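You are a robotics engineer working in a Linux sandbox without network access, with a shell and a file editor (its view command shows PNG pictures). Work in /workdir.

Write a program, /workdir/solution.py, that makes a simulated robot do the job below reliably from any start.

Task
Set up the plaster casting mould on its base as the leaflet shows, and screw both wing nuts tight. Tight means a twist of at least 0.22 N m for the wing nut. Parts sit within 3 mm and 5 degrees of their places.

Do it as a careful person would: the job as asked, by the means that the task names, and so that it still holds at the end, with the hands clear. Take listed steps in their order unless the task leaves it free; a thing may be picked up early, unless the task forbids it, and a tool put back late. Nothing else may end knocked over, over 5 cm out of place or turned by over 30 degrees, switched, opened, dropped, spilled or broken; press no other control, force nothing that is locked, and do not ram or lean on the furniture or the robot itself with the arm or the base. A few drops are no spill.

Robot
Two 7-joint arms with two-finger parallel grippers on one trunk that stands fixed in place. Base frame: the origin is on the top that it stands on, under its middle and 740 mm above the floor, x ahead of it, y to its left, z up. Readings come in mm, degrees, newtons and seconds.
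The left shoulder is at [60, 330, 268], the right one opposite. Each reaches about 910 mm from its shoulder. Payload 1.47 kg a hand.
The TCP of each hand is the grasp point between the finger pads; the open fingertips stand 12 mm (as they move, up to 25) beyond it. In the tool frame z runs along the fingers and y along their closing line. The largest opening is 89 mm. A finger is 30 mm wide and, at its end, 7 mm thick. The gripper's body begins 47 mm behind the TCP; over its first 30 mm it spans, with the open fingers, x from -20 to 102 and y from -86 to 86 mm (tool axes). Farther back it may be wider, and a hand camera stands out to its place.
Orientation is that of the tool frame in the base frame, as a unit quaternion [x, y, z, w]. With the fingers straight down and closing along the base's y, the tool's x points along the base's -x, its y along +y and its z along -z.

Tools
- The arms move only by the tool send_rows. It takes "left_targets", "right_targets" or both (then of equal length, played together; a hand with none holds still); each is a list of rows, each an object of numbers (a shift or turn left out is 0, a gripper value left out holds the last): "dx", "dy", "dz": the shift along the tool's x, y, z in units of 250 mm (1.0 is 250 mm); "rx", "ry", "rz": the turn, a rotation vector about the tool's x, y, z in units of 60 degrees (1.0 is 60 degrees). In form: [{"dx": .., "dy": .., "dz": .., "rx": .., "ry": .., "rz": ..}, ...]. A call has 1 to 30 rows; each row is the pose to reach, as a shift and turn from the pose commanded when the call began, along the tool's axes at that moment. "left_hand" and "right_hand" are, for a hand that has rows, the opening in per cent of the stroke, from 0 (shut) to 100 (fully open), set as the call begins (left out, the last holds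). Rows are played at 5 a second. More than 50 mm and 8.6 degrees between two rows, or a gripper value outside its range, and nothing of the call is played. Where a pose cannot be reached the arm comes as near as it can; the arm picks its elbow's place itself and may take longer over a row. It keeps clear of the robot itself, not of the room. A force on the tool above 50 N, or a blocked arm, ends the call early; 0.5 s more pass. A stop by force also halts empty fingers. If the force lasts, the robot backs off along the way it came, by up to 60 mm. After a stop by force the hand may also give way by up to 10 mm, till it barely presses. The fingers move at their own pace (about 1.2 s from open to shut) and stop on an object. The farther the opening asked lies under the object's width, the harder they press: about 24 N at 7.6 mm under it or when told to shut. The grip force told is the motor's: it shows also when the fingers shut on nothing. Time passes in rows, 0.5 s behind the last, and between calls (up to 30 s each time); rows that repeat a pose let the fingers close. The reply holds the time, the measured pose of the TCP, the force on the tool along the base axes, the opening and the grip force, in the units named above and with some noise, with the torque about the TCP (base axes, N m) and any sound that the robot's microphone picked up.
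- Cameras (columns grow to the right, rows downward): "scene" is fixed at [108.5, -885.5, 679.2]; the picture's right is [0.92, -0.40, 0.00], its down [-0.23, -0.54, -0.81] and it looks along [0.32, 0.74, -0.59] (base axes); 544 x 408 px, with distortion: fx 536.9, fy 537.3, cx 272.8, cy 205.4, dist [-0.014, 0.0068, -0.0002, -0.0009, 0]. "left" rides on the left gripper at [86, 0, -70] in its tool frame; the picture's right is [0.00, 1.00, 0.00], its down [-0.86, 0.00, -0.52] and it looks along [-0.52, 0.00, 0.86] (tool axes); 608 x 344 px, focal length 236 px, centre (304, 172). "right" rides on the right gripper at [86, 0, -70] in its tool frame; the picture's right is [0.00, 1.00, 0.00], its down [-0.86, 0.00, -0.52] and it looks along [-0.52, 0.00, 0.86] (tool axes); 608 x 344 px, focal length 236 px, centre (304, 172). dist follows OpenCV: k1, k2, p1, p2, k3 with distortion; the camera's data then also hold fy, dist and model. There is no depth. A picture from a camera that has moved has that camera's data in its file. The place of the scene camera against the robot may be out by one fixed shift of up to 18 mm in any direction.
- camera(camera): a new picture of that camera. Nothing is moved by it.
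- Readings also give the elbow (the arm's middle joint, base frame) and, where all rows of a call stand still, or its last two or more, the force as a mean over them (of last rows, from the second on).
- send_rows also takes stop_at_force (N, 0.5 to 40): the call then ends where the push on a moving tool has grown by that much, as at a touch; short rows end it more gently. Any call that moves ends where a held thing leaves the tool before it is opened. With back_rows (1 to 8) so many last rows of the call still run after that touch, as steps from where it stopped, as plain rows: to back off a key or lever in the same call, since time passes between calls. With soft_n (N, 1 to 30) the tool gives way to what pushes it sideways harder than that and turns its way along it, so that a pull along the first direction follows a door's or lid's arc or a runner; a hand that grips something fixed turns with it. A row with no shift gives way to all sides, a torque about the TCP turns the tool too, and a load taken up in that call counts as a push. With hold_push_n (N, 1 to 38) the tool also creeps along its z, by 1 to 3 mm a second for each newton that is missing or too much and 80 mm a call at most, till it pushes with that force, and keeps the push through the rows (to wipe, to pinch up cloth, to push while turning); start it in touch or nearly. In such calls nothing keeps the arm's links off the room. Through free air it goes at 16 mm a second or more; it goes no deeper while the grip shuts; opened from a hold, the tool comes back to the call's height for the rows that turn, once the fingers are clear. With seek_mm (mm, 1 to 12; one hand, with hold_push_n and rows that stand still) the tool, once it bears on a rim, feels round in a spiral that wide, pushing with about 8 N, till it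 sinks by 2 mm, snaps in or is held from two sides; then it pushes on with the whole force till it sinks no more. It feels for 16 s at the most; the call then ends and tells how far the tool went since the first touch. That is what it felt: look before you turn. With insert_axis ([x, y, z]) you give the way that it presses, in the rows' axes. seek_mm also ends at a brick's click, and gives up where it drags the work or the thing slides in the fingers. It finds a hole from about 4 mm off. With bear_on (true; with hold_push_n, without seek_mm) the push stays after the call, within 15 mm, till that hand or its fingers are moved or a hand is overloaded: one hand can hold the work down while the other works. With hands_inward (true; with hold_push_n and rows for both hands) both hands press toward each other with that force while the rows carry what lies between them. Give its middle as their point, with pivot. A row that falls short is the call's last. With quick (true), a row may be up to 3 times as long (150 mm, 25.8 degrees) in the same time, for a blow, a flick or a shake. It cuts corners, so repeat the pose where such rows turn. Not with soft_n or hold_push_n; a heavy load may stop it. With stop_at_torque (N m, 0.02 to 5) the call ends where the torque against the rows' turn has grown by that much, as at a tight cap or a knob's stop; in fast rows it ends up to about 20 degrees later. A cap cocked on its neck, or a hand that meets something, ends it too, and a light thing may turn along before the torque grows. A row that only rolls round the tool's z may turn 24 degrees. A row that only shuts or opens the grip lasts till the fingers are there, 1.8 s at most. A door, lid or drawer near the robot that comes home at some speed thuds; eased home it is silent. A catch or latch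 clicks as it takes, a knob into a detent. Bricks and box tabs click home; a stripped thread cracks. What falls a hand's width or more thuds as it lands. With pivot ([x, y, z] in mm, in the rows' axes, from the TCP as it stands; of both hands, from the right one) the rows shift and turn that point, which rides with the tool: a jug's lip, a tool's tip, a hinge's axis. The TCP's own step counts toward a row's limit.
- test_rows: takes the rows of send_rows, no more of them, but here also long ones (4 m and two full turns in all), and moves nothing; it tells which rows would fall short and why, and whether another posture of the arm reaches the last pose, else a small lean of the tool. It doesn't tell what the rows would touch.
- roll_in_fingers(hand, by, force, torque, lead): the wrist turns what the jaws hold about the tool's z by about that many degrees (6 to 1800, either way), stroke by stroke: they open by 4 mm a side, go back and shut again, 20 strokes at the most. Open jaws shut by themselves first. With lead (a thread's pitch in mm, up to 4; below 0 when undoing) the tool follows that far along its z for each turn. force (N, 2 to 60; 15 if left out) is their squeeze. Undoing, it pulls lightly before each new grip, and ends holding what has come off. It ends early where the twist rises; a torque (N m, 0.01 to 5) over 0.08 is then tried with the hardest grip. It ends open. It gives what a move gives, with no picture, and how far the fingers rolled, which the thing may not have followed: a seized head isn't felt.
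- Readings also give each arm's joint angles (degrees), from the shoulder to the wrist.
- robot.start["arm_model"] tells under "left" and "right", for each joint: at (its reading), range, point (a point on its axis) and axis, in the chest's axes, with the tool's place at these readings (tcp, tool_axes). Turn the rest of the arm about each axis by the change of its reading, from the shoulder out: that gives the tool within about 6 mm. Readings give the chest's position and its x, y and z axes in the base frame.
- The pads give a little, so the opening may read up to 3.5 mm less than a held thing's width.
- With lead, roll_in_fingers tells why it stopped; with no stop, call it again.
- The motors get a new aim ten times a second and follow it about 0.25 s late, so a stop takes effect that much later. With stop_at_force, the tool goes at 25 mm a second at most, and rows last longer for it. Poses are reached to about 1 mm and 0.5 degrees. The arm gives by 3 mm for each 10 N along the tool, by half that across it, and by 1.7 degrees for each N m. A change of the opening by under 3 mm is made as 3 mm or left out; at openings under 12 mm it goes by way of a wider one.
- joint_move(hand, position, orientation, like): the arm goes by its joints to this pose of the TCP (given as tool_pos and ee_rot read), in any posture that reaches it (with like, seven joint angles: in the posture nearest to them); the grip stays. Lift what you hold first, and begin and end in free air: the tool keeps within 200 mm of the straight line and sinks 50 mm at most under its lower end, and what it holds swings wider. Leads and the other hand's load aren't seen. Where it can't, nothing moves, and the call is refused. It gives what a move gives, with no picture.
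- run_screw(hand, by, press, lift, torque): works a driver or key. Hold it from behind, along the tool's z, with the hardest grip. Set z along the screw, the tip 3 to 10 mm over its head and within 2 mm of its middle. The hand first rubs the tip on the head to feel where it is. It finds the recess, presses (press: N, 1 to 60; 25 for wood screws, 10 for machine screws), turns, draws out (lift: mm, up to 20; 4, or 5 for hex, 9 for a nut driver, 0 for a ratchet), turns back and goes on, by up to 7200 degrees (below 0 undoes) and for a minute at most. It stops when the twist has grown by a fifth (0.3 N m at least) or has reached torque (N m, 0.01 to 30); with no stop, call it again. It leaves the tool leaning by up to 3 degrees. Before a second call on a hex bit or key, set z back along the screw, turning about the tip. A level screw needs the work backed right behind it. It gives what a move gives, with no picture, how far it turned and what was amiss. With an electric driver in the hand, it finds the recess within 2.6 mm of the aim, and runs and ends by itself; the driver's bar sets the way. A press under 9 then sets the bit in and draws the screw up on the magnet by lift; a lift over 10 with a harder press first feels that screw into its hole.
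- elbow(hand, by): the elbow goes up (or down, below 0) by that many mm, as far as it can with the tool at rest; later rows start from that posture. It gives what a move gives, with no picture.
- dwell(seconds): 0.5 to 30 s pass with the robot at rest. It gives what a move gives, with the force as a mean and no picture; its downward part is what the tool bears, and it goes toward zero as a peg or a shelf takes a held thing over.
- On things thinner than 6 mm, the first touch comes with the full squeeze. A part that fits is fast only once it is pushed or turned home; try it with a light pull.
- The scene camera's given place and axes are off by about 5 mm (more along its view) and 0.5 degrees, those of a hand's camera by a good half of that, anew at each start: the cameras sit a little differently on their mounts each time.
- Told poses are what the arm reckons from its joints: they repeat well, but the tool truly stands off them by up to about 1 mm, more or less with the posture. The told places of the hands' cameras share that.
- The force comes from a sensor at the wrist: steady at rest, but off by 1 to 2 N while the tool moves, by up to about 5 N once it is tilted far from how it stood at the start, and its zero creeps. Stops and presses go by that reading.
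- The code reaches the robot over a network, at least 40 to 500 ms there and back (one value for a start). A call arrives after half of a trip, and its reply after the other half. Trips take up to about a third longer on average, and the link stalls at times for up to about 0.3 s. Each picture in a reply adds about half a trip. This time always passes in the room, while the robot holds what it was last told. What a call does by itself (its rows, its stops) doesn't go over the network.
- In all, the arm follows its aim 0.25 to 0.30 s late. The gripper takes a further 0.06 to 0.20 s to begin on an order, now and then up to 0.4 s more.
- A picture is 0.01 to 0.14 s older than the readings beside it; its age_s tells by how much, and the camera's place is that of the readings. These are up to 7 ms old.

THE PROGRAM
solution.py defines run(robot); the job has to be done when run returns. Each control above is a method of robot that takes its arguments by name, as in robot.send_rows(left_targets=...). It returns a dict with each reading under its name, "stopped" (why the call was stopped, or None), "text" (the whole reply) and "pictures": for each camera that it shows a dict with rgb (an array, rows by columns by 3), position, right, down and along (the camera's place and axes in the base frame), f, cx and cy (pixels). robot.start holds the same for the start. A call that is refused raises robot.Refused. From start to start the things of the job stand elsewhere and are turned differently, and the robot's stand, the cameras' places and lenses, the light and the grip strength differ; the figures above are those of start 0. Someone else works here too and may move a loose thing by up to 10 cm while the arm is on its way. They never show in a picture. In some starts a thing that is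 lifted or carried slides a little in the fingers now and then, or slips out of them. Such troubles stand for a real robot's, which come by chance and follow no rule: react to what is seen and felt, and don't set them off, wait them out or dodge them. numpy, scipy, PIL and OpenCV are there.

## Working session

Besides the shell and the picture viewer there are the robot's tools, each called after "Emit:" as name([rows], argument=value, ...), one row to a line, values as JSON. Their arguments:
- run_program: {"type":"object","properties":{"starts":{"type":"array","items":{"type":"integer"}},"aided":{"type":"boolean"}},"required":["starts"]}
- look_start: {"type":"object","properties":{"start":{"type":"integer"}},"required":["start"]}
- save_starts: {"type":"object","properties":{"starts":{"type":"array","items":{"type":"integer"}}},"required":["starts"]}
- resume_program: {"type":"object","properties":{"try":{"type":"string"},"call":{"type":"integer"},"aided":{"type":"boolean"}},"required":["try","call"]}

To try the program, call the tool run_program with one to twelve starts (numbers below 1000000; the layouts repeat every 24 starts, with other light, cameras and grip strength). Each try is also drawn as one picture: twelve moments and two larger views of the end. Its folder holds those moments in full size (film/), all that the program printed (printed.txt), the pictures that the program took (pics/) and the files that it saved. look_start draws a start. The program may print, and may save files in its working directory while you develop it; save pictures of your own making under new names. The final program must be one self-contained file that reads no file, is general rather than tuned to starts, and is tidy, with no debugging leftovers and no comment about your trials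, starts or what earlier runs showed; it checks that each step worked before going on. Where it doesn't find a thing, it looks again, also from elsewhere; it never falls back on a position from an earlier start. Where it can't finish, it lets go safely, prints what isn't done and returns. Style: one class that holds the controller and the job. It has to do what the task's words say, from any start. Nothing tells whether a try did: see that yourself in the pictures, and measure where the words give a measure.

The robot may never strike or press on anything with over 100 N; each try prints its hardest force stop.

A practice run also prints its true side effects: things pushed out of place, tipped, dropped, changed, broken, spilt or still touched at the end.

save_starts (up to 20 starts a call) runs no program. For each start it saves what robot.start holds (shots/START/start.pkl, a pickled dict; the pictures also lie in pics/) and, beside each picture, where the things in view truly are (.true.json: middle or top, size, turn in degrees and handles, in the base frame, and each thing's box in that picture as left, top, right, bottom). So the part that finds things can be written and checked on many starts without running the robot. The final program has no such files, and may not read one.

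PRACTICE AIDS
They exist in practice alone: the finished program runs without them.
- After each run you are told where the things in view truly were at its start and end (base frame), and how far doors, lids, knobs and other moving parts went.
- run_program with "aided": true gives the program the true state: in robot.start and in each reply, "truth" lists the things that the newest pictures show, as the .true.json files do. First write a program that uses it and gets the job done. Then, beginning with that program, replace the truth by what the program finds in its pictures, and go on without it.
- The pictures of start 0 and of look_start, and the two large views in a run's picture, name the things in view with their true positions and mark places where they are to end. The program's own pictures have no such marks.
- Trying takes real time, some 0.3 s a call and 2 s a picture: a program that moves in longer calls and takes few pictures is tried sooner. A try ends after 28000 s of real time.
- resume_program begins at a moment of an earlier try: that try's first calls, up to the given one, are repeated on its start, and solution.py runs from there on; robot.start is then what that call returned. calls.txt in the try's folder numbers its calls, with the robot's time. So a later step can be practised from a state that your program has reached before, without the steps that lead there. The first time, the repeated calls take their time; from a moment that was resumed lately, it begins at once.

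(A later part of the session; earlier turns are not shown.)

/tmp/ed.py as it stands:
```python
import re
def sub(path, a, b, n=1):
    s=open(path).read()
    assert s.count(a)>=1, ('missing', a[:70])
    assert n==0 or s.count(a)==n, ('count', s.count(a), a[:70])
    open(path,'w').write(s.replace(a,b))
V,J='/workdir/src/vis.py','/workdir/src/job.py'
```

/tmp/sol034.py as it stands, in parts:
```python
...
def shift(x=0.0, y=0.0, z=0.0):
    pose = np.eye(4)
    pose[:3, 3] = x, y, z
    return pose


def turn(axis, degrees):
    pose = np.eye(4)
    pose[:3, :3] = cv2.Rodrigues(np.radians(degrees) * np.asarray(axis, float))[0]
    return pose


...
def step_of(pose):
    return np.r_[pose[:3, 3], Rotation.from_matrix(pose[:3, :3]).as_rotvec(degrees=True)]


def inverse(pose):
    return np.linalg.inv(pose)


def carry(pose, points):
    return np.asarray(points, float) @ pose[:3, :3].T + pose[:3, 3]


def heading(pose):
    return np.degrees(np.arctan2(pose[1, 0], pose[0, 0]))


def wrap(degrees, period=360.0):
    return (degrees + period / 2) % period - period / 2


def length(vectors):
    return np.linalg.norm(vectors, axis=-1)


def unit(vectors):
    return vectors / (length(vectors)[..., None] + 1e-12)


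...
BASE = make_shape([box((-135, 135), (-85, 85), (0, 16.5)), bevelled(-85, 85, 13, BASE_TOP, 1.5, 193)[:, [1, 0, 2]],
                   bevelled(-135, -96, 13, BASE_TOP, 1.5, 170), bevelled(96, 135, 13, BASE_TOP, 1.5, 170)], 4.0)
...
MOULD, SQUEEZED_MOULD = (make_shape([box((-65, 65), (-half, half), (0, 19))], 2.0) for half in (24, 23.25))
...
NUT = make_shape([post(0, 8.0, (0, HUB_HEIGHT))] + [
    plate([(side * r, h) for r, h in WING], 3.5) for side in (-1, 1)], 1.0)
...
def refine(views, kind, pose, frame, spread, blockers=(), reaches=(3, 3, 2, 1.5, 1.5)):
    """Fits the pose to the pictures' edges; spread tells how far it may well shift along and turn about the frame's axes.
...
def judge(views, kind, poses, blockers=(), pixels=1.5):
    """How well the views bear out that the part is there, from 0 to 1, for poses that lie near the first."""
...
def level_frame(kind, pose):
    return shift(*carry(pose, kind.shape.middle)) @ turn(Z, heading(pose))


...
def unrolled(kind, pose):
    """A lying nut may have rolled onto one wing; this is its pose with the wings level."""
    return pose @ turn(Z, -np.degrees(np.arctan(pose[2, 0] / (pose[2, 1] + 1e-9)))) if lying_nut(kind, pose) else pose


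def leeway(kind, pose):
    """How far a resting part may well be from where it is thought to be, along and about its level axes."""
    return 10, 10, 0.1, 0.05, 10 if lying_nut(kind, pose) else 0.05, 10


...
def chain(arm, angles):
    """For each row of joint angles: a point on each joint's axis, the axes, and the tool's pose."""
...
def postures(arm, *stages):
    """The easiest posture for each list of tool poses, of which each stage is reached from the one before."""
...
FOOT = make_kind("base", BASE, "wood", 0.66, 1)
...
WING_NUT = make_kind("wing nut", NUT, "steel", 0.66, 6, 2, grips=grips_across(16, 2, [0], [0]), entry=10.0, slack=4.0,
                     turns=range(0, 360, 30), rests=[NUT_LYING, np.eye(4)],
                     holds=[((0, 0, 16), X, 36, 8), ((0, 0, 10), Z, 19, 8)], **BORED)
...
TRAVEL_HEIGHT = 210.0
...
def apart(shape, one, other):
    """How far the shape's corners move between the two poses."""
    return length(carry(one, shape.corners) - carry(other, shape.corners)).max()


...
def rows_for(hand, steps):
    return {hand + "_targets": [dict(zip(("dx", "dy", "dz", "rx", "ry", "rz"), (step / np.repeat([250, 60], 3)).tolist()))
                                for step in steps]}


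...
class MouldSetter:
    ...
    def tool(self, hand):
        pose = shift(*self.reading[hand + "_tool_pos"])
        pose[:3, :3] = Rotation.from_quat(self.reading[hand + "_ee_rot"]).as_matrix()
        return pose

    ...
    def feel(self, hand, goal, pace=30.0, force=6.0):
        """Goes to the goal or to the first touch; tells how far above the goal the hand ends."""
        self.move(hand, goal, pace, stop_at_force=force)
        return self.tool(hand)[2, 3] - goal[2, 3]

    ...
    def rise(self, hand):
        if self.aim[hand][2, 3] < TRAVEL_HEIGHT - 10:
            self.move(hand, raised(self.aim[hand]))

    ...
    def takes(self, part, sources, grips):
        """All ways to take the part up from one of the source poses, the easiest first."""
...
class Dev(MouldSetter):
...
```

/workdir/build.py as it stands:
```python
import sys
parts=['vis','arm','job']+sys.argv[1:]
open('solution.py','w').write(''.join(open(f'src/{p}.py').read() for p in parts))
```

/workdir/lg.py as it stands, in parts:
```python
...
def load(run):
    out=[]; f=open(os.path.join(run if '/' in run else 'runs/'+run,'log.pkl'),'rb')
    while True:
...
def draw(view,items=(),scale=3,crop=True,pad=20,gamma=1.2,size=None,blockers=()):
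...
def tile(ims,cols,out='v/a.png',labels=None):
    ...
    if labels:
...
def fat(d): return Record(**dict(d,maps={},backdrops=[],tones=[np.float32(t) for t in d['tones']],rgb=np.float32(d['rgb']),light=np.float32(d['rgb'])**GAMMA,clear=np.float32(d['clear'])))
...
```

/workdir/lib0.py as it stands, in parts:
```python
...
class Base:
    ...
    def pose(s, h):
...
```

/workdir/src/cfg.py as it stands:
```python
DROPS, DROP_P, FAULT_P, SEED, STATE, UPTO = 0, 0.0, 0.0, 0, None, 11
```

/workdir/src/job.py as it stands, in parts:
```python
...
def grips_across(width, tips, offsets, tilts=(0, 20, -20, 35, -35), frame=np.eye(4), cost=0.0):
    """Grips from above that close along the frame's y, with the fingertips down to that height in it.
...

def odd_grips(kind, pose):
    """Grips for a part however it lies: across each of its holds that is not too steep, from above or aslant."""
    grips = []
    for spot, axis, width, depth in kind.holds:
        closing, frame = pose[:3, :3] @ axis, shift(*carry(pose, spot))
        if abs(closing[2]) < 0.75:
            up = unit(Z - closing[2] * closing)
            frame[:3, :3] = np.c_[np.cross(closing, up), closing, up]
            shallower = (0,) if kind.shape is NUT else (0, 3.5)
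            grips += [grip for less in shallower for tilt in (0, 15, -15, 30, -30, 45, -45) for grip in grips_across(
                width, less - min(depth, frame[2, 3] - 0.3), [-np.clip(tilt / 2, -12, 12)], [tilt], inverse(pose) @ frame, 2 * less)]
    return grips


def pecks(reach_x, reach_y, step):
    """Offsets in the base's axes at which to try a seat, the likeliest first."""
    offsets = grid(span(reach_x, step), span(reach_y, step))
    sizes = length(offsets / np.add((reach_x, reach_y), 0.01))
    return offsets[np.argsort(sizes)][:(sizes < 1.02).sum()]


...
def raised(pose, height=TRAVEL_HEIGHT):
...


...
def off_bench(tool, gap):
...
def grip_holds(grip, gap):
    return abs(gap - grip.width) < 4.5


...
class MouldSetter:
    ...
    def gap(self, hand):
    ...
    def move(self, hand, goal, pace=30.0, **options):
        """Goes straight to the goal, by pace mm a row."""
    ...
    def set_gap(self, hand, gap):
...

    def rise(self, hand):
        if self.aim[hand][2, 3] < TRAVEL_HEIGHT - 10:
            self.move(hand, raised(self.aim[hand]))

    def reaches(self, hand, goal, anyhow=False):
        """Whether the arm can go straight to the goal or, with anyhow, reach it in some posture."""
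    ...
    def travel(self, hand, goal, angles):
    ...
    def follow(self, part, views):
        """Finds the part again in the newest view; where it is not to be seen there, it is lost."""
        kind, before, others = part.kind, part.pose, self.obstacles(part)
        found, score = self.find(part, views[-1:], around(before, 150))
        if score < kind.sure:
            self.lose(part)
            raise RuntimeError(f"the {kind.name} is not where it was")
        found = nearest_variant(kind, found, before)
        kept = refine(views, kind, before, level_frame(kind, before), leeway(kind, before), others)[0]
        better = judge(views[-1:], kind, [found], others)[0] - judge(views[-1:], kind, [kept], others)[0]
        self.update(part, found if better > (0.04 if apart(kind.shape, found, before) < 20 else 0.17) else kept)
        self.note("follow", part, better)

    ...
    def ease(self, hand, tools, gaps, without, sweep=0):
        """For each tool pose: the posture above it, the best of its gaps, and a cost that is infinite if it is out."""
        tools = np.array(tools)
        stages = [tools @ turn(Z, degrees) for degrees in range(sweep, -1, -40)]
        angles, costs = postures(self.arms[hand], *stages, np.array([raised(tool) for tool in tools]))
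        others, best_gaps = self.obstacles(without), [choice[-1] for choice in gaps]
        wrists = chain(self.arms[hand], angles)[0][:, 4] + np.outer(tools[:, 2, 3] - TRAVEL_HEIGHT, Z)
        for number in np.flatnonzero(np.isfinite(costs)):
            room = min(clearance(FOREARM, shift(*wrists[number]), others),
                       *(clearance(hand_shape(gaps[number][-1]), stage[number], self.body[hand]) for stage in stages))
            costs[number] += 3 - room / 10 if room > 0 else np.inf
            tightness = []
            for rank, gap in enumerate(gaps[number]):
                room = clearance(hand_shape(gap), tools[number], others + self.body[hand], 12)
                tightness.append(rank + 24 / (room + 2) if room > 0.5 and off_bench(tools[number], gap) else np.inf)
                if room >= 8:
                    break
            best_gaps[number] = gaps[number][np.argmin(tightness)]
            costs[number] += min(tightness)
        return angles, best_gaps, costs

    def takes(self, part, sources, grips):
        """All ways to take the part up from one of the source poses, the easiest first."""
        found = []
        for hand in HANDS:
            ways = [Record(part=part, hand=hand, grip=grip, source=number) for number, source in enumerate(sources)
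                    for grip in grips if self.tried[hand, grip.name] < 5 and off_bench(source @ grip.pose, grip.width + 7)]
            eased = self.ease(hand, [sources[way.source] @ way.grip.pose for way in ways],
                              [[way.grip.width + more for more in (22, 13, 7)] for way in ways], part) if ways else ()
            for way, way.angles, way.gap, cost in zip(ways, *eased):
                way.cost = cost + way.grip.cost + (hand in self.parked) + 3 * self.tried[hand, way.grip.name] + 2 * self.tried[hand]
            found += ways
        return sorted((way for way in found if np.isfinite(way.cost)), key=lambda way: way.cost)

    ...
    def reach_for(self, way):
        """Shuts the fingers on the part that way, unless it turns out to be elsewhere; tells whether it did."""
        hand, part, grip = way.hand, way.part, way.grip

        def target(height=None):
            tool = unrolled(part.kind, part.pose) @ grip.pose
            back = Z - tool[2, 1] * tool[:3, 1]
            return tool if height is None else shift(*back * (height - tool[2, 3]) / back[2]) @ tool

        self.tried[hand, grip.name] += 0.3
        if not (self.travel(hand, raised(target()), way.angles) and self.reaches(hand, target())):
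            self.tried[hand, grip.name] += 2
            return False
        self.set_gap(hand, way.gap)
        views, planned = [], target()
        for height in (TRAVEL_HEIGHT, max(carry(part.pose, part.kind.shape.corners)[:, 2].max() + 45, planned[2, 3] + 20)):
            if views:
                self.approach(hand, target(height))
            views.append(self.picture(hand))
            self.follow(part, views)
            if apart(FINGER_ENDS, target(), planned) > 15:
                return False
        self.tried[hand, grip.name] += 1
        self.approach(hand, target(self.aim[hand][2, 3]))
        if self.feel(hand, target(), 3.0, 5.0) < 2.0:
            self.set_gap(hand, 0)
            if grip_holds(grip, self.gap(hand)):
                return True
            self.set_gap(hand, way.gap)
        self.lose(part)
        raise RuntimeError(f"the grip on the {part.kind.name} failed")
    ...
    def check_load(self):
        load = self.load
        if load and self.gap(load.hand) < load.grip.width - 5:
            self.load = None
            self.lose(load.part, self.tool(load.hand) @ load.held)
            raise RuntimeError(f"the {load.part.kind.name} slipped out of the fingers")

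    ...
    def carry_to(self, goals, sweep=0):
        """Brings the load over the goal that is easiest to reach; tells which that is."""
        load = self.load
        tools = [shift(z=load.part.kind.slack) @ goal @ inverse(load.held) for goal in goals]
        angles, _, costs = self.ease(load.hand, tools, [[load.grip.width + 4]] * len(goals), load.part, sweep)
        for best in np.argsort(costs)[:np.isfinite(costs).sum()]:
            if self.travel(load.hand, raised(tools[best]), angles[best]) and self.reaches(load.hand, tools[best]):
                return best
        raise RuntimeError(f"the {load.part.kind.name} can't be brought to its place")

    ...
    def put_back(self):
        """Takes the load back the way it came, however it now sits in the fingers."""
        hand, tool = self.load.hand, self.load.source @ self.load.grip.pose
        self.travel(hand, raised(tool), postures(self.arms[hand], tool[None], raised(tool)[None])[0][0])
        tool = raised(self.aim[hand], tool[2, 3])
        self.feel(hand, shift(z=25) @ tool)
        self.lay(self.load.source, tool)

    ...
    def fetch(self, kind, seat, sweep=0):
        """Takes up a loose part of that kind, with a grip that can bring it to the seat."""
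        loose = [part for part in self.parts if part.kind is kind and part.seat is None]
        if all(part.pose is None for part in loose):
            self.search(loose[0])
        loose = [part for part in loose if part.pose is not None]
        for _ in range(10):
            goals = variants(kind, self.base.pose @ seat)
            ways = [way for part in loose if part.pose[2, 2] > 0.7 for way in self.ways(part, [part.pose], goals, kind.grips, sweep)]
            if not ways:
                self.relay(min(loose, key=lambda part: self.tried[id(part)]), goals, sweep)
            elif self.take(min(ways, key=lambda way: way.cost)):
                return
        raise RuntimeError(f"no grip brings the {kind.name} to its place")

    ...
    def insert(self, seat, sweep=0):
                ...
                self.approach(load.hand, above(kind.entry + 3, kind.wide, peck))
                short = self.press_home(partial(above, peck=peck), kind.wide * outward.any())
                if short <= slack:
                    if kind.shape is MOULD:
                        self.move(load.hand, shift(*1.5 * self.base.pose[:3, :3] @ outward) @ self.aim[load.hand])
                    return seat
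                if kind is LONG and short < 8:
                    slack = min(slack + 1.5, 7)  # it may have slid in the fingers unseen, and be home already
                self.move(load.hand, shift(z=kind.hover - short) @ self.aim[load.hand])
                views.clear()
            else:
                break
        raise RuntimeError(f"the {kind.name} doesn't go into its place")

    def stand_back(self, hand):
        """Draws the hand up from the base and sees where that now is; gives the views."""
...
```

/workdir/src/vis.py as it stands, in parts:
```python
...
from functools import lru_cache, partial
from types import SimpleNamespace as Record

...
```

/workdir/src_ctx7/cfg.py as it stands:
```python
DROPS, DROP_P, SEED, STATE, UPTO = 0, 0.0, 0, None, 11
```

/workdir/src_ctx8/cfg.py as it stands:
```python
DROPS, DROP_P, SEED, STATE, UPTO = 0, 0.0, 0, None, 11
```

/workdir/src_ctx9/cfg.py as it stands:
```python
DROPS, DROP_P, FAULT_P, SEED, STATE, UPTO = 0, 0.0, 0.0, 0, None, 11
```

```bash
cd /workdir && export OMP_NUM_THREADS=1 OPENBLAS_NUM_THREADS=1; cat /tmp/m1.txt | tail -1; cat > t79.py <<'EOF'
from lg import *
def unpack(L): return [(globals()[s] if isinstance(s,str) else s,p) for s,p in L]
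def rows(run):
    R,P=pickle.load(open('data/base_%s.pk'%run,'rb')); P={n:fat(dict(d,blockers=[])) for n,d in P.items()}
    for r in R:
        V=[]
        for n,b in r['views']: P[n].blockers=unpack(b); P[n].n=n; V.append(P[n])
        yield Record(**dict(r,views=V,others=unpack(r['others'])))
def err(p,t):
    d=turn(Z,-heading(p))[:2,:2]@(p[:2,3]-t['centre'][:2]); return np.r_[d,wrap(heading(p)-t['yaw'],180)]
SP={'now':(10,10,.1,.05,.05,10),'1':(1,1,.1,.05,.05,1),'.4':(.4,.4,.1,.05,.05,.3),'.2':(.2,.3,.1,.05,.05,.2),'.1':(.1,.2,.1,.05,.05,.1)}
if __name__=='__main__':
  for run in sys.argv[1:]:
    R=list(rows(run)); out={}
    for name,sp in SP.items():
        p=R[0].before; E=[]; last=None
        for r in R:
            if last is not None and apart(BASE,r.before,last)>0.5: p=r.before
            last=r.after
            k=refine(r.views,FOOT,p,level_frame(FOOT,p),sp,r.others)[0]
            f=refine(r.views[-1:],FOOT,p,level_frame(FOOT,p),SP['now'],r.others,(5,4,3,2,1.5))[0]
            better=judge(r.views[-1:],FOOT,[f],r.others)[0]-judge(r.views[-1:],FOOT,[k],r.others)[0]
            p=f if better>0.04 else k
            if r.load and r.views[-1].tool[2,3]<195 and r.truth: E.append(np.r_[err(p,r.truth),better>0.04])
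        E=np.array(E); print(run[-3:],'%4s'%name,'n',len(E),'rms',np.sqrt((E[:,:3]**2).mean(0)).round(2),'max',abs(E[:,:3]).max(0).round(1),'jumps',int(E[:,3].sum()),flush=True)
EOF
(timeout 570 python t79.py 034_start111 034_start114 034_start126 > /tmp/m1.txt 2>&1 &); timeout 570 python t79.py 034_start112 034_start117 034_start119 034_start116 > /tmp/m2.txt 2>&1; sleep 20; cat /tmp/m1.txt /tmp/m2.txt
```

```text
034_start114 33
111  now n 49 rms [28.54  0.39  0.55] max [39.6  0.9  1.2] jumps 1
111    1 n 49 rms [2.2  0.4  0.54] max [3.5 0.9 1.2] jumps 1
111   .4 n 49 rms [2.6  0.37 0.52] max [3.4 0.8 0.8] jumps 2
111   .2 n 49 rms [2.5  0.37 0.52] max [3.2 0.8 0.7] jumps 1
111   .1 n 49 rms [2.43 0.34 0.51] max [2.8 0.7 0.8] jumps 1
114  now n 11 rms [0.76 0.71 0.35] max [1.4 1.3 0.7] jumps 0
114    1 n 11 rms [0.77 0.7  0.35] max [1.4 1.2 0.6] jumps 0
114   .4 n 11 rms [0.76 0.64 0.34] max [1.4 1.  0.6] jumps 0
114   .2 n 11 rms [0.87 0.63 0.32] max [1.3 1.  0.5] jumps 0
114   .1 n 11 rms [0.85 0.79 0.3 ] max [1.1 1.5 0.5] jumps 1
126  now n 11 rms [0.52 0.49 0.24] max [0.8 0.8 0.3] jumps 1
126    1 n 11 rms [0.51 0.45 0.24] max [0.8 0.7 0.3] jumps 1
126   .4 n 11 rms [0.49 0.4  0.24] max [0.8 0.7 0.4] jumps 0
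126   .2 n 11 rms [0.46 0.4  0.23] max [0.8 0.7 0.3] jumps 0
126   .1 n 11 rms [0.62 0.38 0.2 ] max [1.  0.7 0.3] jumps 0
112  now n 30 rms [0.68 1.08 0.39] max [3.  2.  0.6] jumps 1
112    1 n 30 rms [1.9  1.08 0.38] max [2.7 2.  0.6] jumps 1
112   .4 n 30 rms [0.35 1.06 0.42] max [0.9 2.  0.8] jumps 1
112   .2 n 30 rms [0.34 1.03 0.48] max [0.8 1.9 0.8] jumps 1
112   .1 n 30 rms [0.33 1.06 0.39] max [0.9 2.  0.5] jumps 2
117  now n 12 rms [0.82 1.08 0.32] max [1.8 1.7 0.5] jumps 0
117    1 n 12 rms [0.82 1.07 0.32] max [1.8 1.7 0.5] jumps 0
117   .4 n 12 rms [0.78 1.01 0.31] max [1.7 1.7 0.5] jumps 0
117   .2 n 12 rms [0.79 0.98 0.32] max [1.8 1.7 0.5] jumps 1
117   .1 n 12 rms [0.86 0.99 0.37] max [1.8 1.7 0.6] jumps 3
119  now n 11 rms [0.56 0.44 0.21] max [1.1 0.7 0.5] jumps 1
119    1 n 11 rms [0.58 0.44 0.17] max [1.1 0.7 0.4] jumps 1
119   .4 n 11 rms [0.57 0.35 0.11] max [1.1 0.7 0.2] jumps 0
119   .2 n 11 rms [0.81 0.36 0.11] max [1.8 0.7 0.2] jumps 1
119   .1 n 11 rms [0.91 0.36 0.08] max [1.9 0.7 0.1] jumps 1
Traceback (most recent call last):
  File "/workdir/t79.py", line 14, in <module>
    R=list(rows(run)); out={}
  File "/workdir/t79.py", line 4, in rows
    R,P=pickle.load(open('data/base_%s.pk'%run,'rb')); P={n:fat(dict(d,blockers=[])) for n,d in P.items()}
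                    ~~~~^^^^^^^^^^^^^^^^^^^^^^^^^^^^
FileNotFoundError: [Errno 2] No such file or directory: 'data/base_034_start116.pk'
```

```bash
cd /workdir && export OMP_NUM_THREADS=1 OPENBLAS_NUM_THREADS=1; cat /tmp/m1.txt | tail -1; grep "find base" runs/034_start111/log.txt | head -2; cat > t80.py <<'EOF'
from t79 import *
R=list(rows('034_start111')); ims=[]
for r in R[:3]+R[5:6]:
    print(err(r.before,r.truth),err(r.after,r.truth))
    v=r.views[-1]; ims.append(draw(v,[(BASE,r.after)],crop=False,scale=1.3,blockers=r.others))
tile(ims,2)
EOF
timeout 100 python t80.py
```

```text
126   .1 n 11 rms [0.62 0.38 0.2 ] max [1.  0.7 0.3] jumps 0
#14 find base [ 220.8 -137.8    0.1    3.4] tilt0 0.77 [0.54 0.52]
[-1.2  -0.69  0.38] [2.68 0.38 0.49]
[2.68 0.38 0.49] [2.73 0.48 0.55]
[2.73 0.48 0.55] [6.51 0.45 0.68]
[12.19  0.56  0.71] [13.67  0.34  0.66]
```

View /workdir/v/a.png

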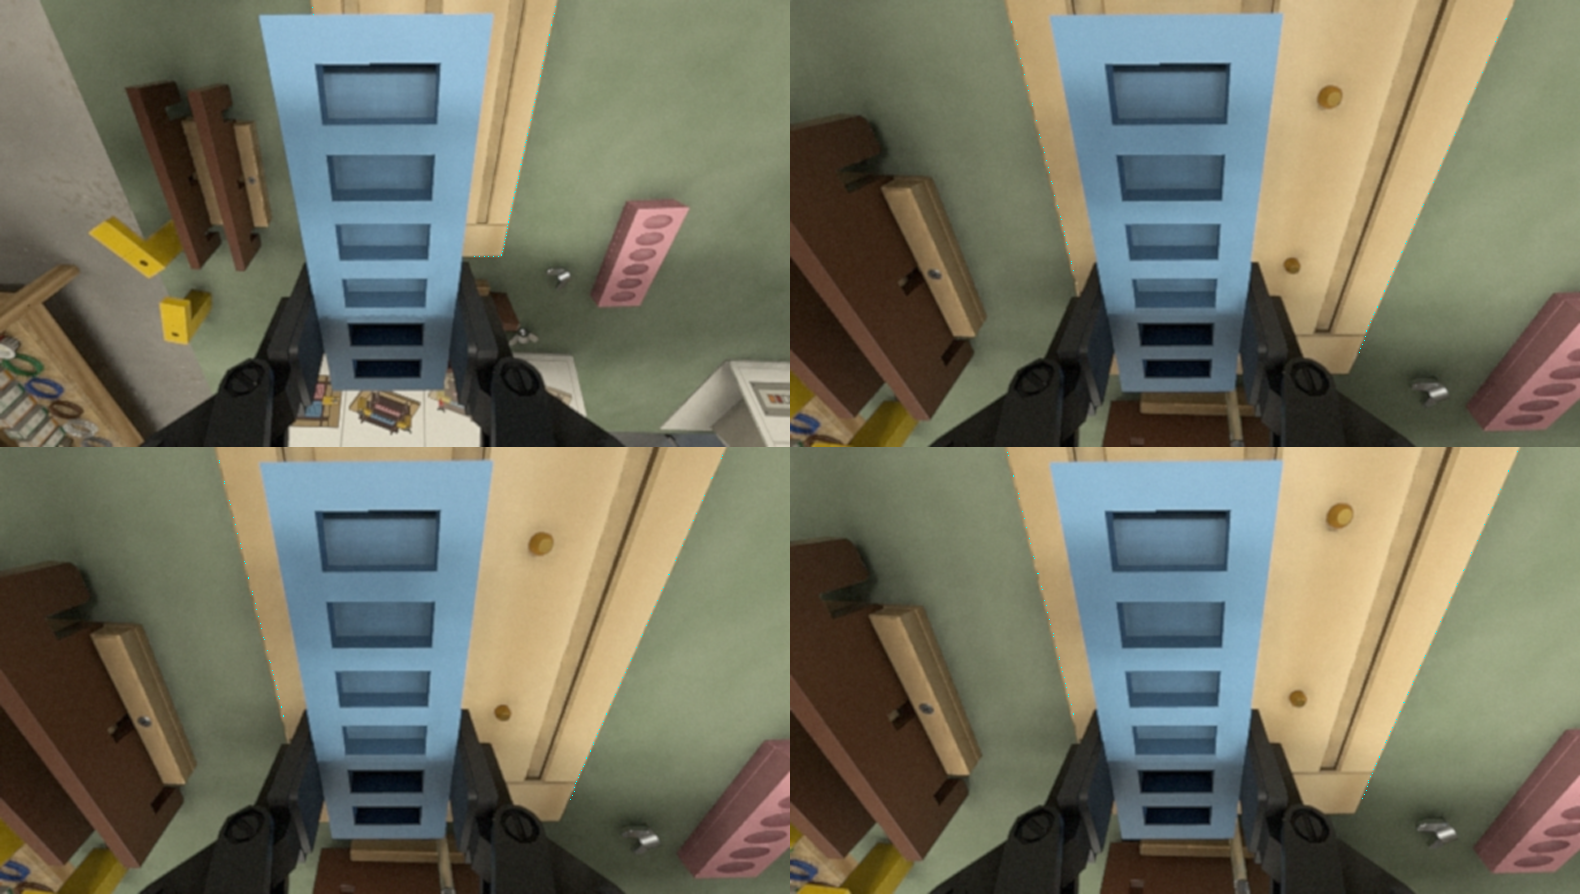

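```bash
cd /workdir && cat > /tmp/e4.py <<'EOF'
exec(open('/tmp/ed.py').read())
sub(J,'''        kept = refine(views, kind, before, level_frame(kind, before), leeway(kind, before), others)[0]
''','''        spread = (0.4, 0.4, 0.1, 0.05, 0.05, 0.3) if part is self.base else leeway(kind, before)
        kept = refine(views, kind, before, level_frame(kind, before), spread, others)[0]
''')
a=open(J).read()
i,j=a.index('def odd_grips('),a.index('def pecks(')
a=a[:i]+'''def odd_grips(kind, pose):
    """Grips for a part however it lies: across each of its holds that is not too steep, from above or aslant.

    Each comes with a spare that keeps a little higher or, on a nut, reaches less far beyond it."""
    grips, spare = [], (0, 6, 7) if kind.shape is NUT else (3.5, 12, 7)
    for spot, axis, width, depth in kind.holds:
        closing, frame = pose[:3, :3] @ axis, shift(*carry(pose, spot))
        if abs(closing[2]) < 0.75:
            up = unit(Z - closing[2] * closing)
            frame[:3, :3] = np.c_[np.cross(closing, up), closing, up]
            for (higher, beyond, cost), tilt in product([(0, 12, 0), spare], range(-60, 61, 15)):
                tips = higher - min(depth, frame[2, 3] - 0.3)
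                grips += grips_across(width, tips, [-np.clip(tilt / 2, -beyond, beyond)], [tilt], inverse(pose) @ frame, cost)
    return grips


'''+a[j:]
open(J,'w').write(a)
sub(V,'from types import','from itertools import product\nfrom types import')
sub(J,'''    return abs(gap - grip.width) < 4.5
''','''    """Whether the fingers stand as they would on the part; across a nut they may sink in between the wings."""
    return (grip.width - 5 if grip.width > 20 else grip.width / 2) < gap < grip.width + 4.5
''')
sub(J,'if load and self.gap(load.hand) < load.grip.width - 5:','if load and not grip_holds(load.grip, self.gap(load.hand)):')
# tried keys
sub(J,'''            ways = [Record(part=part, hand=hand, grip=grip, source=number) for number, source in enumerate(sources)
                    for grip in grips if self.tried[hand, grip.name] < 5 and off_bench(source @ grip.pose, grip.width + 7)]
''','''            ways = [Record(part=part, hand=hand, grip=grip, source=number, name=(hand, grip.name, *source[:2, 3] // 50))
                    for number, source in enumerate(sources) for grip in grips if off_bench(source @ grip.pose, grip.width + 7)]
            ways = [way for way in ways if self.tried[way.name] < 5]
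''')
sub(J,'3 * self.tried[hand, way.grip.name]','3 * self.tried[way.name]')
sub(J,'''        self.tried[hand, grip.name] += 0.3
        if not (self.travel(hand, raised(target()), way.angles) and self.reaches(hand, target())):
            self.tried[hand, grip.name] += 2
            return False
        self.set_gap(hand, way.gap)
''','''        self.tried[way.name] += 0.3
        self.set_gap(hand, way.gap)
        if not (self.travel(hand, raised(target()), way.angles) and self.reaches(hand, target())):
            self.tried[way.name] += 3
            return False
''')
sub(J,'self.tried[hand, grip.name] += 1','self.tried[way.name] += 1')
sub(J,'''        for _ in range(10):
            goals = variants''','''        for _ in range(16):
            goals = variants''')
sub(J,'''                self.move(load.hand, shift(z=kind.hover - short) @ self.aim[load.hand])
                views.clear()
''','''                self.move(load.hand, shift(z=kind.hover - short) @ self.aim[load.hand])
                views.clear()
                if kind.shape is MOULD and 2.5 < short - kind.entry < 9:
                    # It met the pegs too early, so it hangs lower in the fingers than it seemed to.
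                    load.held = shift(*(kind.entry - short) * self.aim[load.hand][2, :3]) @ load.held
                    break
''')
EOF
python /tmp/e4.py; grep -n "set_gap" src/job.py | head -30
```

```text
187:    def set_gap(self, hand, gap):
246:                self.set_gap(hand, FULL_GAP)
497:        self.set_gap(hand, way.gap)
512:            self.set_gap(hand, 0)
515:            self.set_gap(hand, way.gap)
560:        self.set_gap(load.hand, load.grip.width + (14 if roomy else 5))
598:            self.set_gap(taker, grip.width + 22)
604:            self.set_gap(taker, 0)
613:        self.set_gap(hand, gap)
787:        self.set_gap(hand, PAST_WINGS)
804:                self.set_gap(hand, 0)
842:            self.set_gap(hand, 26)
844:            self.set_gap(hand, 0)
846:        self.set_gap(hand, PAST_WINGS)
```

```bash
cd /workdir && python - <<'EOF'
exec(open('/tmp/ed.py').read())
sub(J,'''        self.tried[way.name] += 0.3
        self.set_gap(hand, way.gap)
''','''        self.tried[way.name] += 0.3
        self.rise(hand)
        self.set_gap(hand, way.gap)
''')
EOF
cat mkstate.py; export OMP_NUM_THREADS=1 OPENBLAS_NUM_THREADS=1; python mkstate.py 034_start110; sed -n '372,378p' runs/034_start110/calls.txt | cut -c1-100
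```

```text
"""mkstate.py RUN N: state saved at call N of that run, for resume_program; no N lists them"""
from lg import *
def states(run):
    f=open('runs/%s/states.pk'%run,'rb'); out={}
    while True:
        try: n,d=pickle.load(f); out.setdefault(n,d)
        except EOFError: return out
def restore(run,N,log=None):
    d=states(run)[N]; job,V=views_of(log or load(run),d['misfit'])
    for p,(p.pose,p.seat,p.lost) in zip([job.base,*job.parts],d['parts']): pass
    job.misfit,job.bench,job.parked=d['misfit'],d['bench'],d['parked']; job.fixtures=[(globals()[a],b) for a,b in d['fixtures']]; job.overview=V[:6]
    job.steps=job.read_leaflet() if job.base.pose is not None else []
    return job,V
if __name__=='__main__':
    run=sys.argv[1]
    if len(sys.argv)<3: print(list(states(run))); sys.exit()
    from t48 import short
    N=int(sys.argv[2]); log=short('runs/'+run,60); job,V=restore(run,N,log)
    pickle.dump(dict(states(run)[N],start=log[0][2],overview=[{k:v for k,v in vars(v).items() if k!='maps'} for v in job.overview]),open('data/state_%s_%d.pk'%(run,N),'wb'))
[32, 33, 54, 76, 99, 125, 149, 173, 197, 218, 239, 375, 382, 391, 401, 407, 417, 423, 431, 437, 446, 454, 462, 475, 483, 491, 502, 512, 521, 532, 541, 549, 558]
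372 828.2 s dwell
373 829.9 s send_rows
374 831.2 s send_rows
375 831.5 s camera
376 835.9 s send_rows
377 836.6 s test_rows
378 839.0 s test_rows
```

```bash
cd /workdir && export OMP_NUM_THREADS=1 OPENBLAS_NUM_THREADS=1; python mkstate.py 034_start110 375; echo "DROPS, DROP_P, FAULT_P, SEED, STATE, UPTO = 0, 0.0, 0.0, 0, '034_start110_375', 11" > src/cfg.py; python build.py dev cfg main
```

```text
(no output)
```

Emit:
resume_program(try="034_start110", call=375, aided=true)

```text
start 110: the program ran to its end; ended at 1402 s after 239 calls; force stops 0; side effects: none; picture: runs/037_start110/film.png
truly, at the start (base frame, mm): mould base middle [294.0, -255.0, 44.0], turned -92.0 degrees; pink bead mould middle [278.0, -50.0, 10.0], turned 6.0 degrees; blue dentil mould middle [163.0, 82.0, 10.0], turned -170.0 degrees; long board middle [417.0, -265.0, 31.0], turned -90.0 degrees; long board middle [457.0, -265.0, 31.0], turned -90.0 degrees; long board middle [497.0, -265.0, 31.0], turned -90.0 degrees; end board middle [280.0, -454.0, 28.0], turned 0.0 degrees; clamp block middle [411.0, -453.0, 27.0], turned 21.0 degrees; end board middle [280.0, -496.0, 28.0], turned 0.0 degrees; clamp block middle [471.0, -523.0, 27.0], turned -129.0 degrees; wing nut middle [90.0, -243.0, 8.0], turned 97.0 degrees; wing nut middle [411.0, -47.0, 8.0], turned 162.0 degrees; dimmer knob middle [320.0, 140.0, 7.0], turned -90.0 degrees; dimmer knob middle [260.0, 140.0, 7.0], turned -90.0 degrees; dimmer knob middle [320.0, 194.0, 7.0], turned -90.0 degrees; mould leaflet middle [624.0, -265.0, 133.0], turned -90.0 degrees
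truly, at the end (base frame, mm): mould base middle [294.0, -255.0, 44.0], turned -92.0 degrees; pink bead mould middle [266.0, -254.0, 28.0], turned -92.0 degrees; blue dentil mould middle [323.0, -256.0, 28.0], turned -92.0 degrees; long board middle [352.0, -257.0, 38.0], turned 88.0 degrees; long board middle [236.0, -252.0, 38.0], turned 88.0 degrees; long board middle [294.0, -255.0, 38.0], turned -92.0 degrees; end board middle [297.0, -184.0, 40.0], turned 178.0 degrees; clamp block middle [298.0, -159.0, 45.0], turned -92.0 degrees; end board middle [292.0, -325.0, 40.0], turned 178.0 degrees; clamp block middle [290.0, -351.0, 45.0], turned 88.0 degrees; wing nut middle [90.0, -243.0, 8.0], turned 97.0 degrees; wing nut middle [289.0, -367.0, 82.0], turned 39.0 degrees; grid frame middle [363.0, 394.0, 4.0], turned -90.0 degrees; cover plate middle [447.0, 387.0, 10.0], turned -90.0 degrees; dimmer knob middle [320.0, 194.0, 7.0], turned -90.0 degrees; dimmer knob middle [260.0, 194.0, 7.0], turned -90.0 degrees
END t 1401.6 real 485 cpu 258 setbacks 20 drops 0 Not set or not tight: wing nut
```

```bash
cd /workdir && export OMP_NUM_THREADS=1 OPENBLAS_NUM_THREADS=1; grep -v "^#.* FIND\|LOSE" runs/037_start110/log.txt | cut -c1-200 | head -40; timeout 100 python tr.py 037_start110 1 14 right j | cut -c1-330;  timeout 100 python t57.py runs/037_start110
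```

```text
TAKE wing nut right grip [  0.  21.  21. -35. -35. -85.] gap 43 cost 27.1 #1
   REFUSED joint_move it found no way there; nothing moved
TAKE wing nut right grip [  0.  22.  10.  30. 110. 110.] gap 41 cost 18.2 #3
   REFUSED joint_move it found no way there; nothing moved
TAKE wing nut right grip [  0.  21.  27. -35. -35. -85.] gap 58 cost 33.8 #5
   REFUSED joint_move it found no way there; nothing moved
TAKE wing nut right grip [  6.  22.  10.  30. 110. 110.] gap 41 cost 24.2 #7
   REFUSED joint_move it found no way there; nothing moved
   REFUSED joint_move it found no way there; nothing moved
TAKE wing nut right grip [  0.  21.  21. -35. -35. -85.] gap 43 cost 39.4 #10
   REFUSED joint_move it found no way there; nothing moved
TAKE wing nut right grip [  0.  22.  10.  30. 110. 110.] gap 41 cost 30.5 #12
   REFUSED joint_move it found no way there; nothing moved
TAKE wing nut right grip [  0.  21.  27. -35. -35. -85.] gap 58 cost 46.1 #13
   REFUSED joint_move it found no way there; nothing moved
TAKE wing nut right grip [  6.  22.  10.  30. 110. 110.] gap 41 cost 36.5 #15
   REFUSED joint_move it found no way there; nothing moved
   REFUSED joint_move it found no way there; nothing moved
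Setback: no grip on the wing nut is within reach
TAKE wing nut right grip [  0.  22.  22. -47. -47. -81.] gap 49 cost 34.9 #27
   REFUSED joint_move it found no way there; nothing moved
TAKE wing nut right grip [  0.  22.  22. -47. -47. -81.] gap 49 cost 45.4 #29
   REFUSED joint_move it found no way there; nothing moved
TAKE wing nut right grip [  6.  22.  10. -85.  35. -35.] gap 41 cost 33.7 #30
   REFUSED joint_move it found no way there; nothing moved
   REFUSED joint_move it found no way there; nothing moved
TAKE wing nut right grip [  6.  22.  10. -85.  35. -35.] gap 41 cost 44.2 #33
   REFUSED joint_move it found no way there; nothing moved
   REFUSED joint_move it found no way there; nothing moved
Setback: no grip on the wing nut is within reach
   REFUSED joint_move it found no way there; nothing moved
   REFUSED joint_move it found no way there; nothing moved
   REFUSED joint_move it found no way there; nothing moved
Setback: no grip on the wing nut is within reach
TAKE wing nut right grip [ 12.  21.  10. -85.  35. -35.] gap 41 cost 39.0 #51
   REFUSED joint_move it found no way there; nothing moved
   REFUSED joint_move it found no way there; nothing moved
TAKE wing nut right grip [ 12.  21.  10. -85.  35. -35.] gap 41 cost 49.5 #54
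   REFUSED joint_move it found no way there; nothing moved
   REFUSED joint_move it found no way there; nothing moved
1 send_ [  0.    0.  -55.1  -0.   -0.    0. ] [290.6, -367.0, 209.1] yaw 17.9 tilt 0.3 46.3 [0.4, 0.7, -0.3] -0.03  [-15. -50.   5. 159.   4.  71. -31.]
2 send_ [0. 0. 0. 0. 0. 0.] [290.5, -366.9, 208.6] yaw 17.9 tilt 0.4 43.3 [0.2, 0.9, -0.7] -0.02  [-15. -50.   5. 159.   4.  71. -31.]
3 test right hand would fall short: row 1 (row 1: the arm would meet the robot's body; short by 49.0 mm and 36.0 degrees; no clear posture reaches the last p
4 send_ [0. 0. 0. 0. 0. 0.] [290.5, -366.9, 208.6] yaw 17.9 tilt 0.4 40.5 [0.2, 0.8, -0.7] -0.02  [-15. -50.   5. 159.   4.  71. -31.]
5 test right hand would fall short: row 1 (row 1: the arm would meet the robot's body; short by 63.0 mm and 21.0 degrees; no clear posture reaches the last p
6 send_ [0. 0. 0. 0. 0. 0.] [290.5, -366.7, 208.4] yaw 17.9 tilt 0.4 58.4 [0.1, 0.9, -0.6] -0.02  [-15. -50.   5. 159.   4.  71. -31.]
7 test right hand would fall short: row 1 (row 1: the arm would meet the robot's body; short by 48.0 mm and 35.0 degrees; no clear posture reaches the last p
8 send_ [0. 0. 0. 0. 0. 0.] [290.5, -366.7, 208.4] yaw 17.9 tilt 0.4 41.2 [0.2, 0.7, -0.6] -0.02  [-15. -50.   5. 159.   4.  71. -31.]
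9 test right hand would fall short: row 1 (row 1: the arm would meet the robot's body; short by 55.0 mm and 18.0 degrees; another posture of the arm reaches 
10 joint  [194.9, -235.2, 260.3] yaw 56.5 tilt 15.1 41.2 [0.4, 0.9, -0.7] -0.01  [ 34. -51.   3. 150.  -1.  96. -20.]
11 send_ [0. 0. 0. 0. 0. 0.] [195.0, -235.4, 260.1] yaw 56.4 tilt 15.2 41.2 [0.3, 1.0, -0.7] -0.01  [ 34. -51.   3. 150.  -0.  96. -20.]
12 test right hand would fall short: row 1 (row 1: the arm would meet the robot's body; short by 9.0 mm and 11.0 degrees; no clear posture reaches the last po
13 test right hand would fall short: row 1 (row 1: the arm would meet the robot's body; short by 8.0 mm and 3.0 degrees; no clear posture reaches the last pos
14 send_ [0. 0. 0. 0. 0. 0.] [195.0, -235.4, 260.1] yaw 56.4 tilt 15.2 58.4 [0.2, 0.8, -0.8] -0.01  [ 34. -51.   3. 150.  -0.  96. -20.]
110 r [ 101 -242  210] z [-0.7 -0.  -0.7] x [-0.7 -0.   0.7] [  24  -43    0  159   14  106 -162] from [-15 -50   5 159   4  71 -31]
110 r [  90 -242  210] z [ 0.  -0.5 -0.9] x [-0.1  0.9 -0.5] [ 85 -53   0 160  -5 103  -9] from [-15 -50   5 159   4  71 -31]
110 r [ 107 -241  210] z [-0.7 -0.  -0.7] x [-0.7 -0.   0.7] [  23  -41    0  158   14  106 -162] from [-15 -50   5 159   4  71 -31]
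110 r [  81 -227  260] z [ 0.2 -0.6 -0.8] x [ 0.9 -0.3  0.4] [ 61 -53  30 154   2 106  99] from [ 78 -60  20 153  -1 106  52]
110 r [ 147 -254  218] z [-0.2  0.  -1. ] x [ 1.  -0.1 -0.2] [ 28 -75   0 165   6  98  36] from [106 -63   5 160  -5 100 152]
110 r [ 103 -227  260] z [-0.1 -0.2 -1. ] x [ 0.9 -0.4  0. ] [ 67 -69   2 163   0  99  94] from [106 -63   5 160  -5 100 152]
110 r [  16 -225  218] z [ 0.2 -0.1 -1. ] x [-0.9  0.3 -0.2] [126 -76   0 165  -6  99 -37] from [ 99 -65   2 162  -2  92 -21]
110 r [  89 -231  210] z [ 0.1 -0.7 -0.7] x [ 0.1 -0.7  0.7] [ 88 -33   0 153  -6 105 170] from [114 -70   2 164  -4  95 -32]
```

```bash
cd /workdir && cat > /tmp/e5.py <<'EOF'
exec(open('/tmp/ed.py').read())
sub(J,'''    def rise(self, hand):
        if self.aim[hand][2, 3] < TRAVEL_HEIGHT - 10:
            self.move(hand, raised(self.aim[hand]))
''','''    def overhead(self, hand, tool):
        """The pose at travel height above the tool pose, moved outward where that would be close to the arm's shoulder."""
        outward = (tool[:3, 3] - self.arms[hand].points[0]) * (1, 1, 0)
        return shift(*unit(outward) * max(160 - length(outward), 0)) @ raised(tool)

    def rise(self, hand):
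        aim, goal = self.aim[hand], self.overhead(hand, self.aim[hand])
        if aim[2, 3] < 120 and length((goal - aim)[:2, 3]) > 5:
            self.move(hand, raised(aim, min(aim[2, 3] + 60, 150)))
        if aim[2, 3] < TRAVEL_HEIGHT - 10:
            self.move(hand, goal)
''')
sub(J,'np.array([raised(tool) for tool in tools]))','np.array([self.overhead(hand, tool) for tool in tools]))')
sub(J,'''        wrists = chain(self.arms[hand], angles)[0][:, 4] + np.outer(tools[:, 2, 3] - TRAVEL_HEIGHT, Z)
''','''        points, _, overheads = chain(self.arms[hand], angles)
        wrists = points[:, 4] + (tools - overheads)[:, :3, 3]
''')
sub(J,'self.travel(hand, raised(target()), way.angles)','self.travel(hand, self.overhead(hand, target()), way.angles)')
sub(J,'self.travel(load.hand, raised(tools[best]), angles[best])','self.travel(load.hand, self.overhead(load.hand, tools[best]), angles[best])')
sub(J,'''        self.travel(hand, raised(tool), postures(self.arms[hand], tool[None], raised(tool)[None])[0][0])
        tool = raised(self.aim[hand], tool[2, 3])
        self.feel(hand, shift(z=25) @ tool)
''','''        overhead = self.overhead(hand, tool)
        if not self.travel(hand, overhead, postures(self.arms[hand], tool[None], overhead[None])[0][0]):
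            tool = raised(self.aim[hand], tool[2, 3])
        for height in (80, 25):
            self.feel(hand, shift(z=height) @ tool)
''')
EOF
python /tmp/e5.py; cat > src/x_ways.py <<'EOF'

def do_job(s):
    nut=[p for p in s.parts if p.kind is WING_NUT and p.seat is None][0]
    src=unrolled(WING_NUT,nut.pose)
    for way in s.takes(nut,[src],odd_grips(WING_NUT,src)):
        h=way.hand; T=src@way.grip.pose
        s.rise(h); s.set_gap(h,way.gap)
        ok=s.travel(h,s.overhead(h,T),way.angles)
        t=s.robot.test_rows(**rows_for(h,[step_of(inverse(s.aim[h])@raised(T,65)),step_of(inverse(s.aim[h])@T)]))['text']
        print(h,way.grip.name[3:],way.gap,'cost %.1f'%way.cost,T[:3,3].round(),T[:3,2].round(1),way.angles.round(),ok,t[22:150])
Dev.do_job=do_job
EOF
python build.py dev cfg main x_ways
```

```text
(no output)
```

Emit:
resume_program(try="034_start110", call=375, aided=true)

```text
start 110: the program ran to its end; ended at 847 s after 12 calls; force stops 0; side effects: none; picture: runs/038_start110/film.png
truly, at the start (base frame, mm): mould base middle [294.0, -255.0, 44.0], turned -92.0 degrees; pink bead mould middle [278.0, -50.0, 10.0], turned 6.0 degrees; blue dentil mould middle [163.0, 82.0, 10.0], turned -170.0 degrees; long board middle [417.0, -265.0, 31.0], turned -90.0 degrees; long board middle [457.0, -265.0, 31.0], turned -90.0 degrees; long board middle [497.0, -265.0, 31.0], turned -90.0 degrees; end board middle [280.0, -454.0, 28.0], turned 0.0 degrees; clamp block middle [411.0, -453.0, 27.0], turned 21.0 degrees; end board middle [280.0, -496.0, 28.0], turned 0.0 degrees; clamp block middle [471.0, -523.0, 27.0], turned -129.0 degrees; wing nut middle [90.0, -243.0, 8.0], turned 97.0 degrees; wing nut middle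 [411.0, -47.0, 8.0], turned 162.0 degrees; dimmer knob middle [320.0, 140.0, 7.0], turned -90.0 degrees; dimmer knob middle [260.0, 140.0, 7.0], turned -90.0 degrees; dimmer knob middle [320.0, 194.0, 7.0], turned -90.0 degrees; mould leaflet middle [624.0, -265.0, 133.0], turned -90.0 degrees
truly, at the end (base frame, mm): mould base middle [294.0, -255.0, 44.0], turned -92.0 degrees; pink bead mould middle [266.0, -254.0, 28.0], turned -92.0 degrees; blue dentil mould middle [323.0, -256.0, 28.0], turned -92.0 degrees; long board middle [352.0, -257.0, 38.0], turned 88.0 degrees; long board middle [236.0, -252.0, 38.0], turned 88.0 degrees; long board middle [294.0, -255.0, 38.0], turned -92.0 degrees; end board middle [297.0, -184.0, 40.0], turned 178.0 degrees; clamp block middle [298.0, -159.0, 45.0], turned -92.0 degrees; end board middle [292.0, -325.0, 40.0], turned 178.0 degrees; wing nut middle [90.0, -243.0, 8.0], turned 97.0 degrees; grid frame middle [363.0, 394.0, 4.0], turned -90.0 degrees; cover plate middle [447.0, 387.0, 10.0], turned -90.0 degrees; dimmer module middle [359.0, 602.0, 22.0], turned -90.0 degrees; dimmer module middle [225.0, 602.0, 22.0], turned -90.0 degrees; dimmer knob middle [320.0, 194.0, 7.0], turned -90.0 degrees; dimmer knob middle [260.0, 194.0, 7.0], turned -90.0 degrees
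END t 846.5 real 7 cpu 1 setbacks 0 drops 0 right (36, np.float64(-6.0), 45, 0) 58 cost 30.4 [ 107. -241.   29.] [-0.7 -0.
```

```bash
cd /workdir && cut -c1-290 runs/038_start110/log.txt | sed 's/np.float64//g; s/  */ /g'
```

```text
right (19, (12.0), -30, 0) 41 cost 15.3 [ 90. -242. 30.] [ 0. -0.5 -0.9] [ 81. -36. 0. 151. -6. 94. -12.] True short: row 1, 2 (row 1: the arm would meet the robot's body; short by 15.0 mm and 0.0 degrees; another posture of the arm reache
right (19, (6.0), -30, 0) 41 cost 20.2 [ 90. -236. 30.] [ 0. -0.5 -0.9] [ 82. -36. 0. 151. -6. 94. -11.] True 
right (36, (-12.0), 45, 0) 43 cost 24.9 [ 101. -242. 29.] [-0.7 -0. -0.7] [ 32. -30. 0. 152. 20. 99. -156.] True short: row 1, 2 (row 1: the arm would meet the robot's body; short by 35.0 mm and 0.0 degrees; no clear posture reaches the last
right (36, (-6.0), 45, 0) 58 cost 30.4 [ 107. -241. 29.] [-0.7 -0. -0.7] [ 31. -29. 0. 151. 19. 99. -157.] True short: row 1, 2 (row 1: the arm would meet the robot's body; short by 39.0 mm and 0.0 degrees; no clear posture reaches the last
```

```bash
cd /workdir && python build.py dev cfg main
```

```text
(no output)
```

Emit:
resume_program(try="034_start110", call=375, aided=true)

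```text
start 110: the program ran to its end; ended at 1430 s after 251 calls; force stops 0; side effects: none; picture: runs/039_start110/film.png
truly, at the start (base frame, mm): mould base middle [294.0, -255.0, 44.0], turned -92.0 degrees; pink bead mould middle [278.0, -50.0, 10.0], turned 6.0 degrees; blue dentil mould middle [163.0, 82.0, 10.0], turned -170.0 degrees; long board middle [417.0, -265.0, 31.0], turned -90.0 degrees; long board middle [457.0, -265.0, 31.0], turned -90.0 degrees; long board middle [497.0, -265.0, 31.0], turned -90.0 degrees; end board middle [280.0, -454.0, 28.0], turned 0.0 degrees; clamp block middle [411.0, -453.0, 27.0], turned 21.0 degrees; end board middle [280.0, -496.0, 28.0], turned 0.0 degrees; clamp block middle [471.0, -523.0, 27.0], turned -129.0 degrees; wing nut middle [90.0, -243.0, 8.0], turned 97.0 degrees; wing nut middle [411.0, -47.0, 8.0], turned 162.0 degrees; dimmer knob middle [320.0, 140.0, 7.0], turned -90.0 degrees; dimmer knob middle [260.0, 140.0, 7.0], turned -90.0 degrees; dimmer knob middle [320.0, 194.0, 7.0], turned -90.0 degrees; mould leaflet middle [624.0, -265.0, 133.0], turned -90.0 degrees
truly, at the end (base frame, mm): mould base middle [294.0, -254.0, 44.0], turned -93.0 degrees; pink bead mould middle [266.0, -252.0, 28.0], turned -93.0 degrees; blue dentil mould middle [324.0, -255.0, 28.0], turned -93.0 degrees; long board middle [352.0, -256.0, 38.0], turned 87.0 degrees; long board middle [237.0, -251.0, 38.0], turned 87.0 degrees; long board middle [294.0, -254.0, 38.0], turned -93.0 degrees; end board middle [298.0, -183.0, 40.0], turned 178.0 degrees; clamp block middle [299.0, -158.0, 45.0], turned -92.0 degrees; end board middle [292.0, -324.0, 40.0], turned 178.0 degrees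; clamp block middle [290.0, -349.0, 45.0], turned 87.0 degrees; wing nut middle [299.0, -142.0, 82.0], turned 41.0 degrees; wing nut middle [289.0, -366.0, 82.0], turned 39.0 degrees; grid frame middle [363.0, 394.0, 4.0], turned -90.0 degrees; cover plate middle [447.0, 387.0, 10.0], turned -90.0 degrees; dimmer knob middle [320.0, 194.0, 7.0], turned -90.0 degrees; dimmer knob middle [260.0, 194.0, 7.0], turned -90.0 degrees
END t 1429.7 real 435 cpu 98 setbacks 3 drops 0 The mould is set up and both wing nuts are tight.
```

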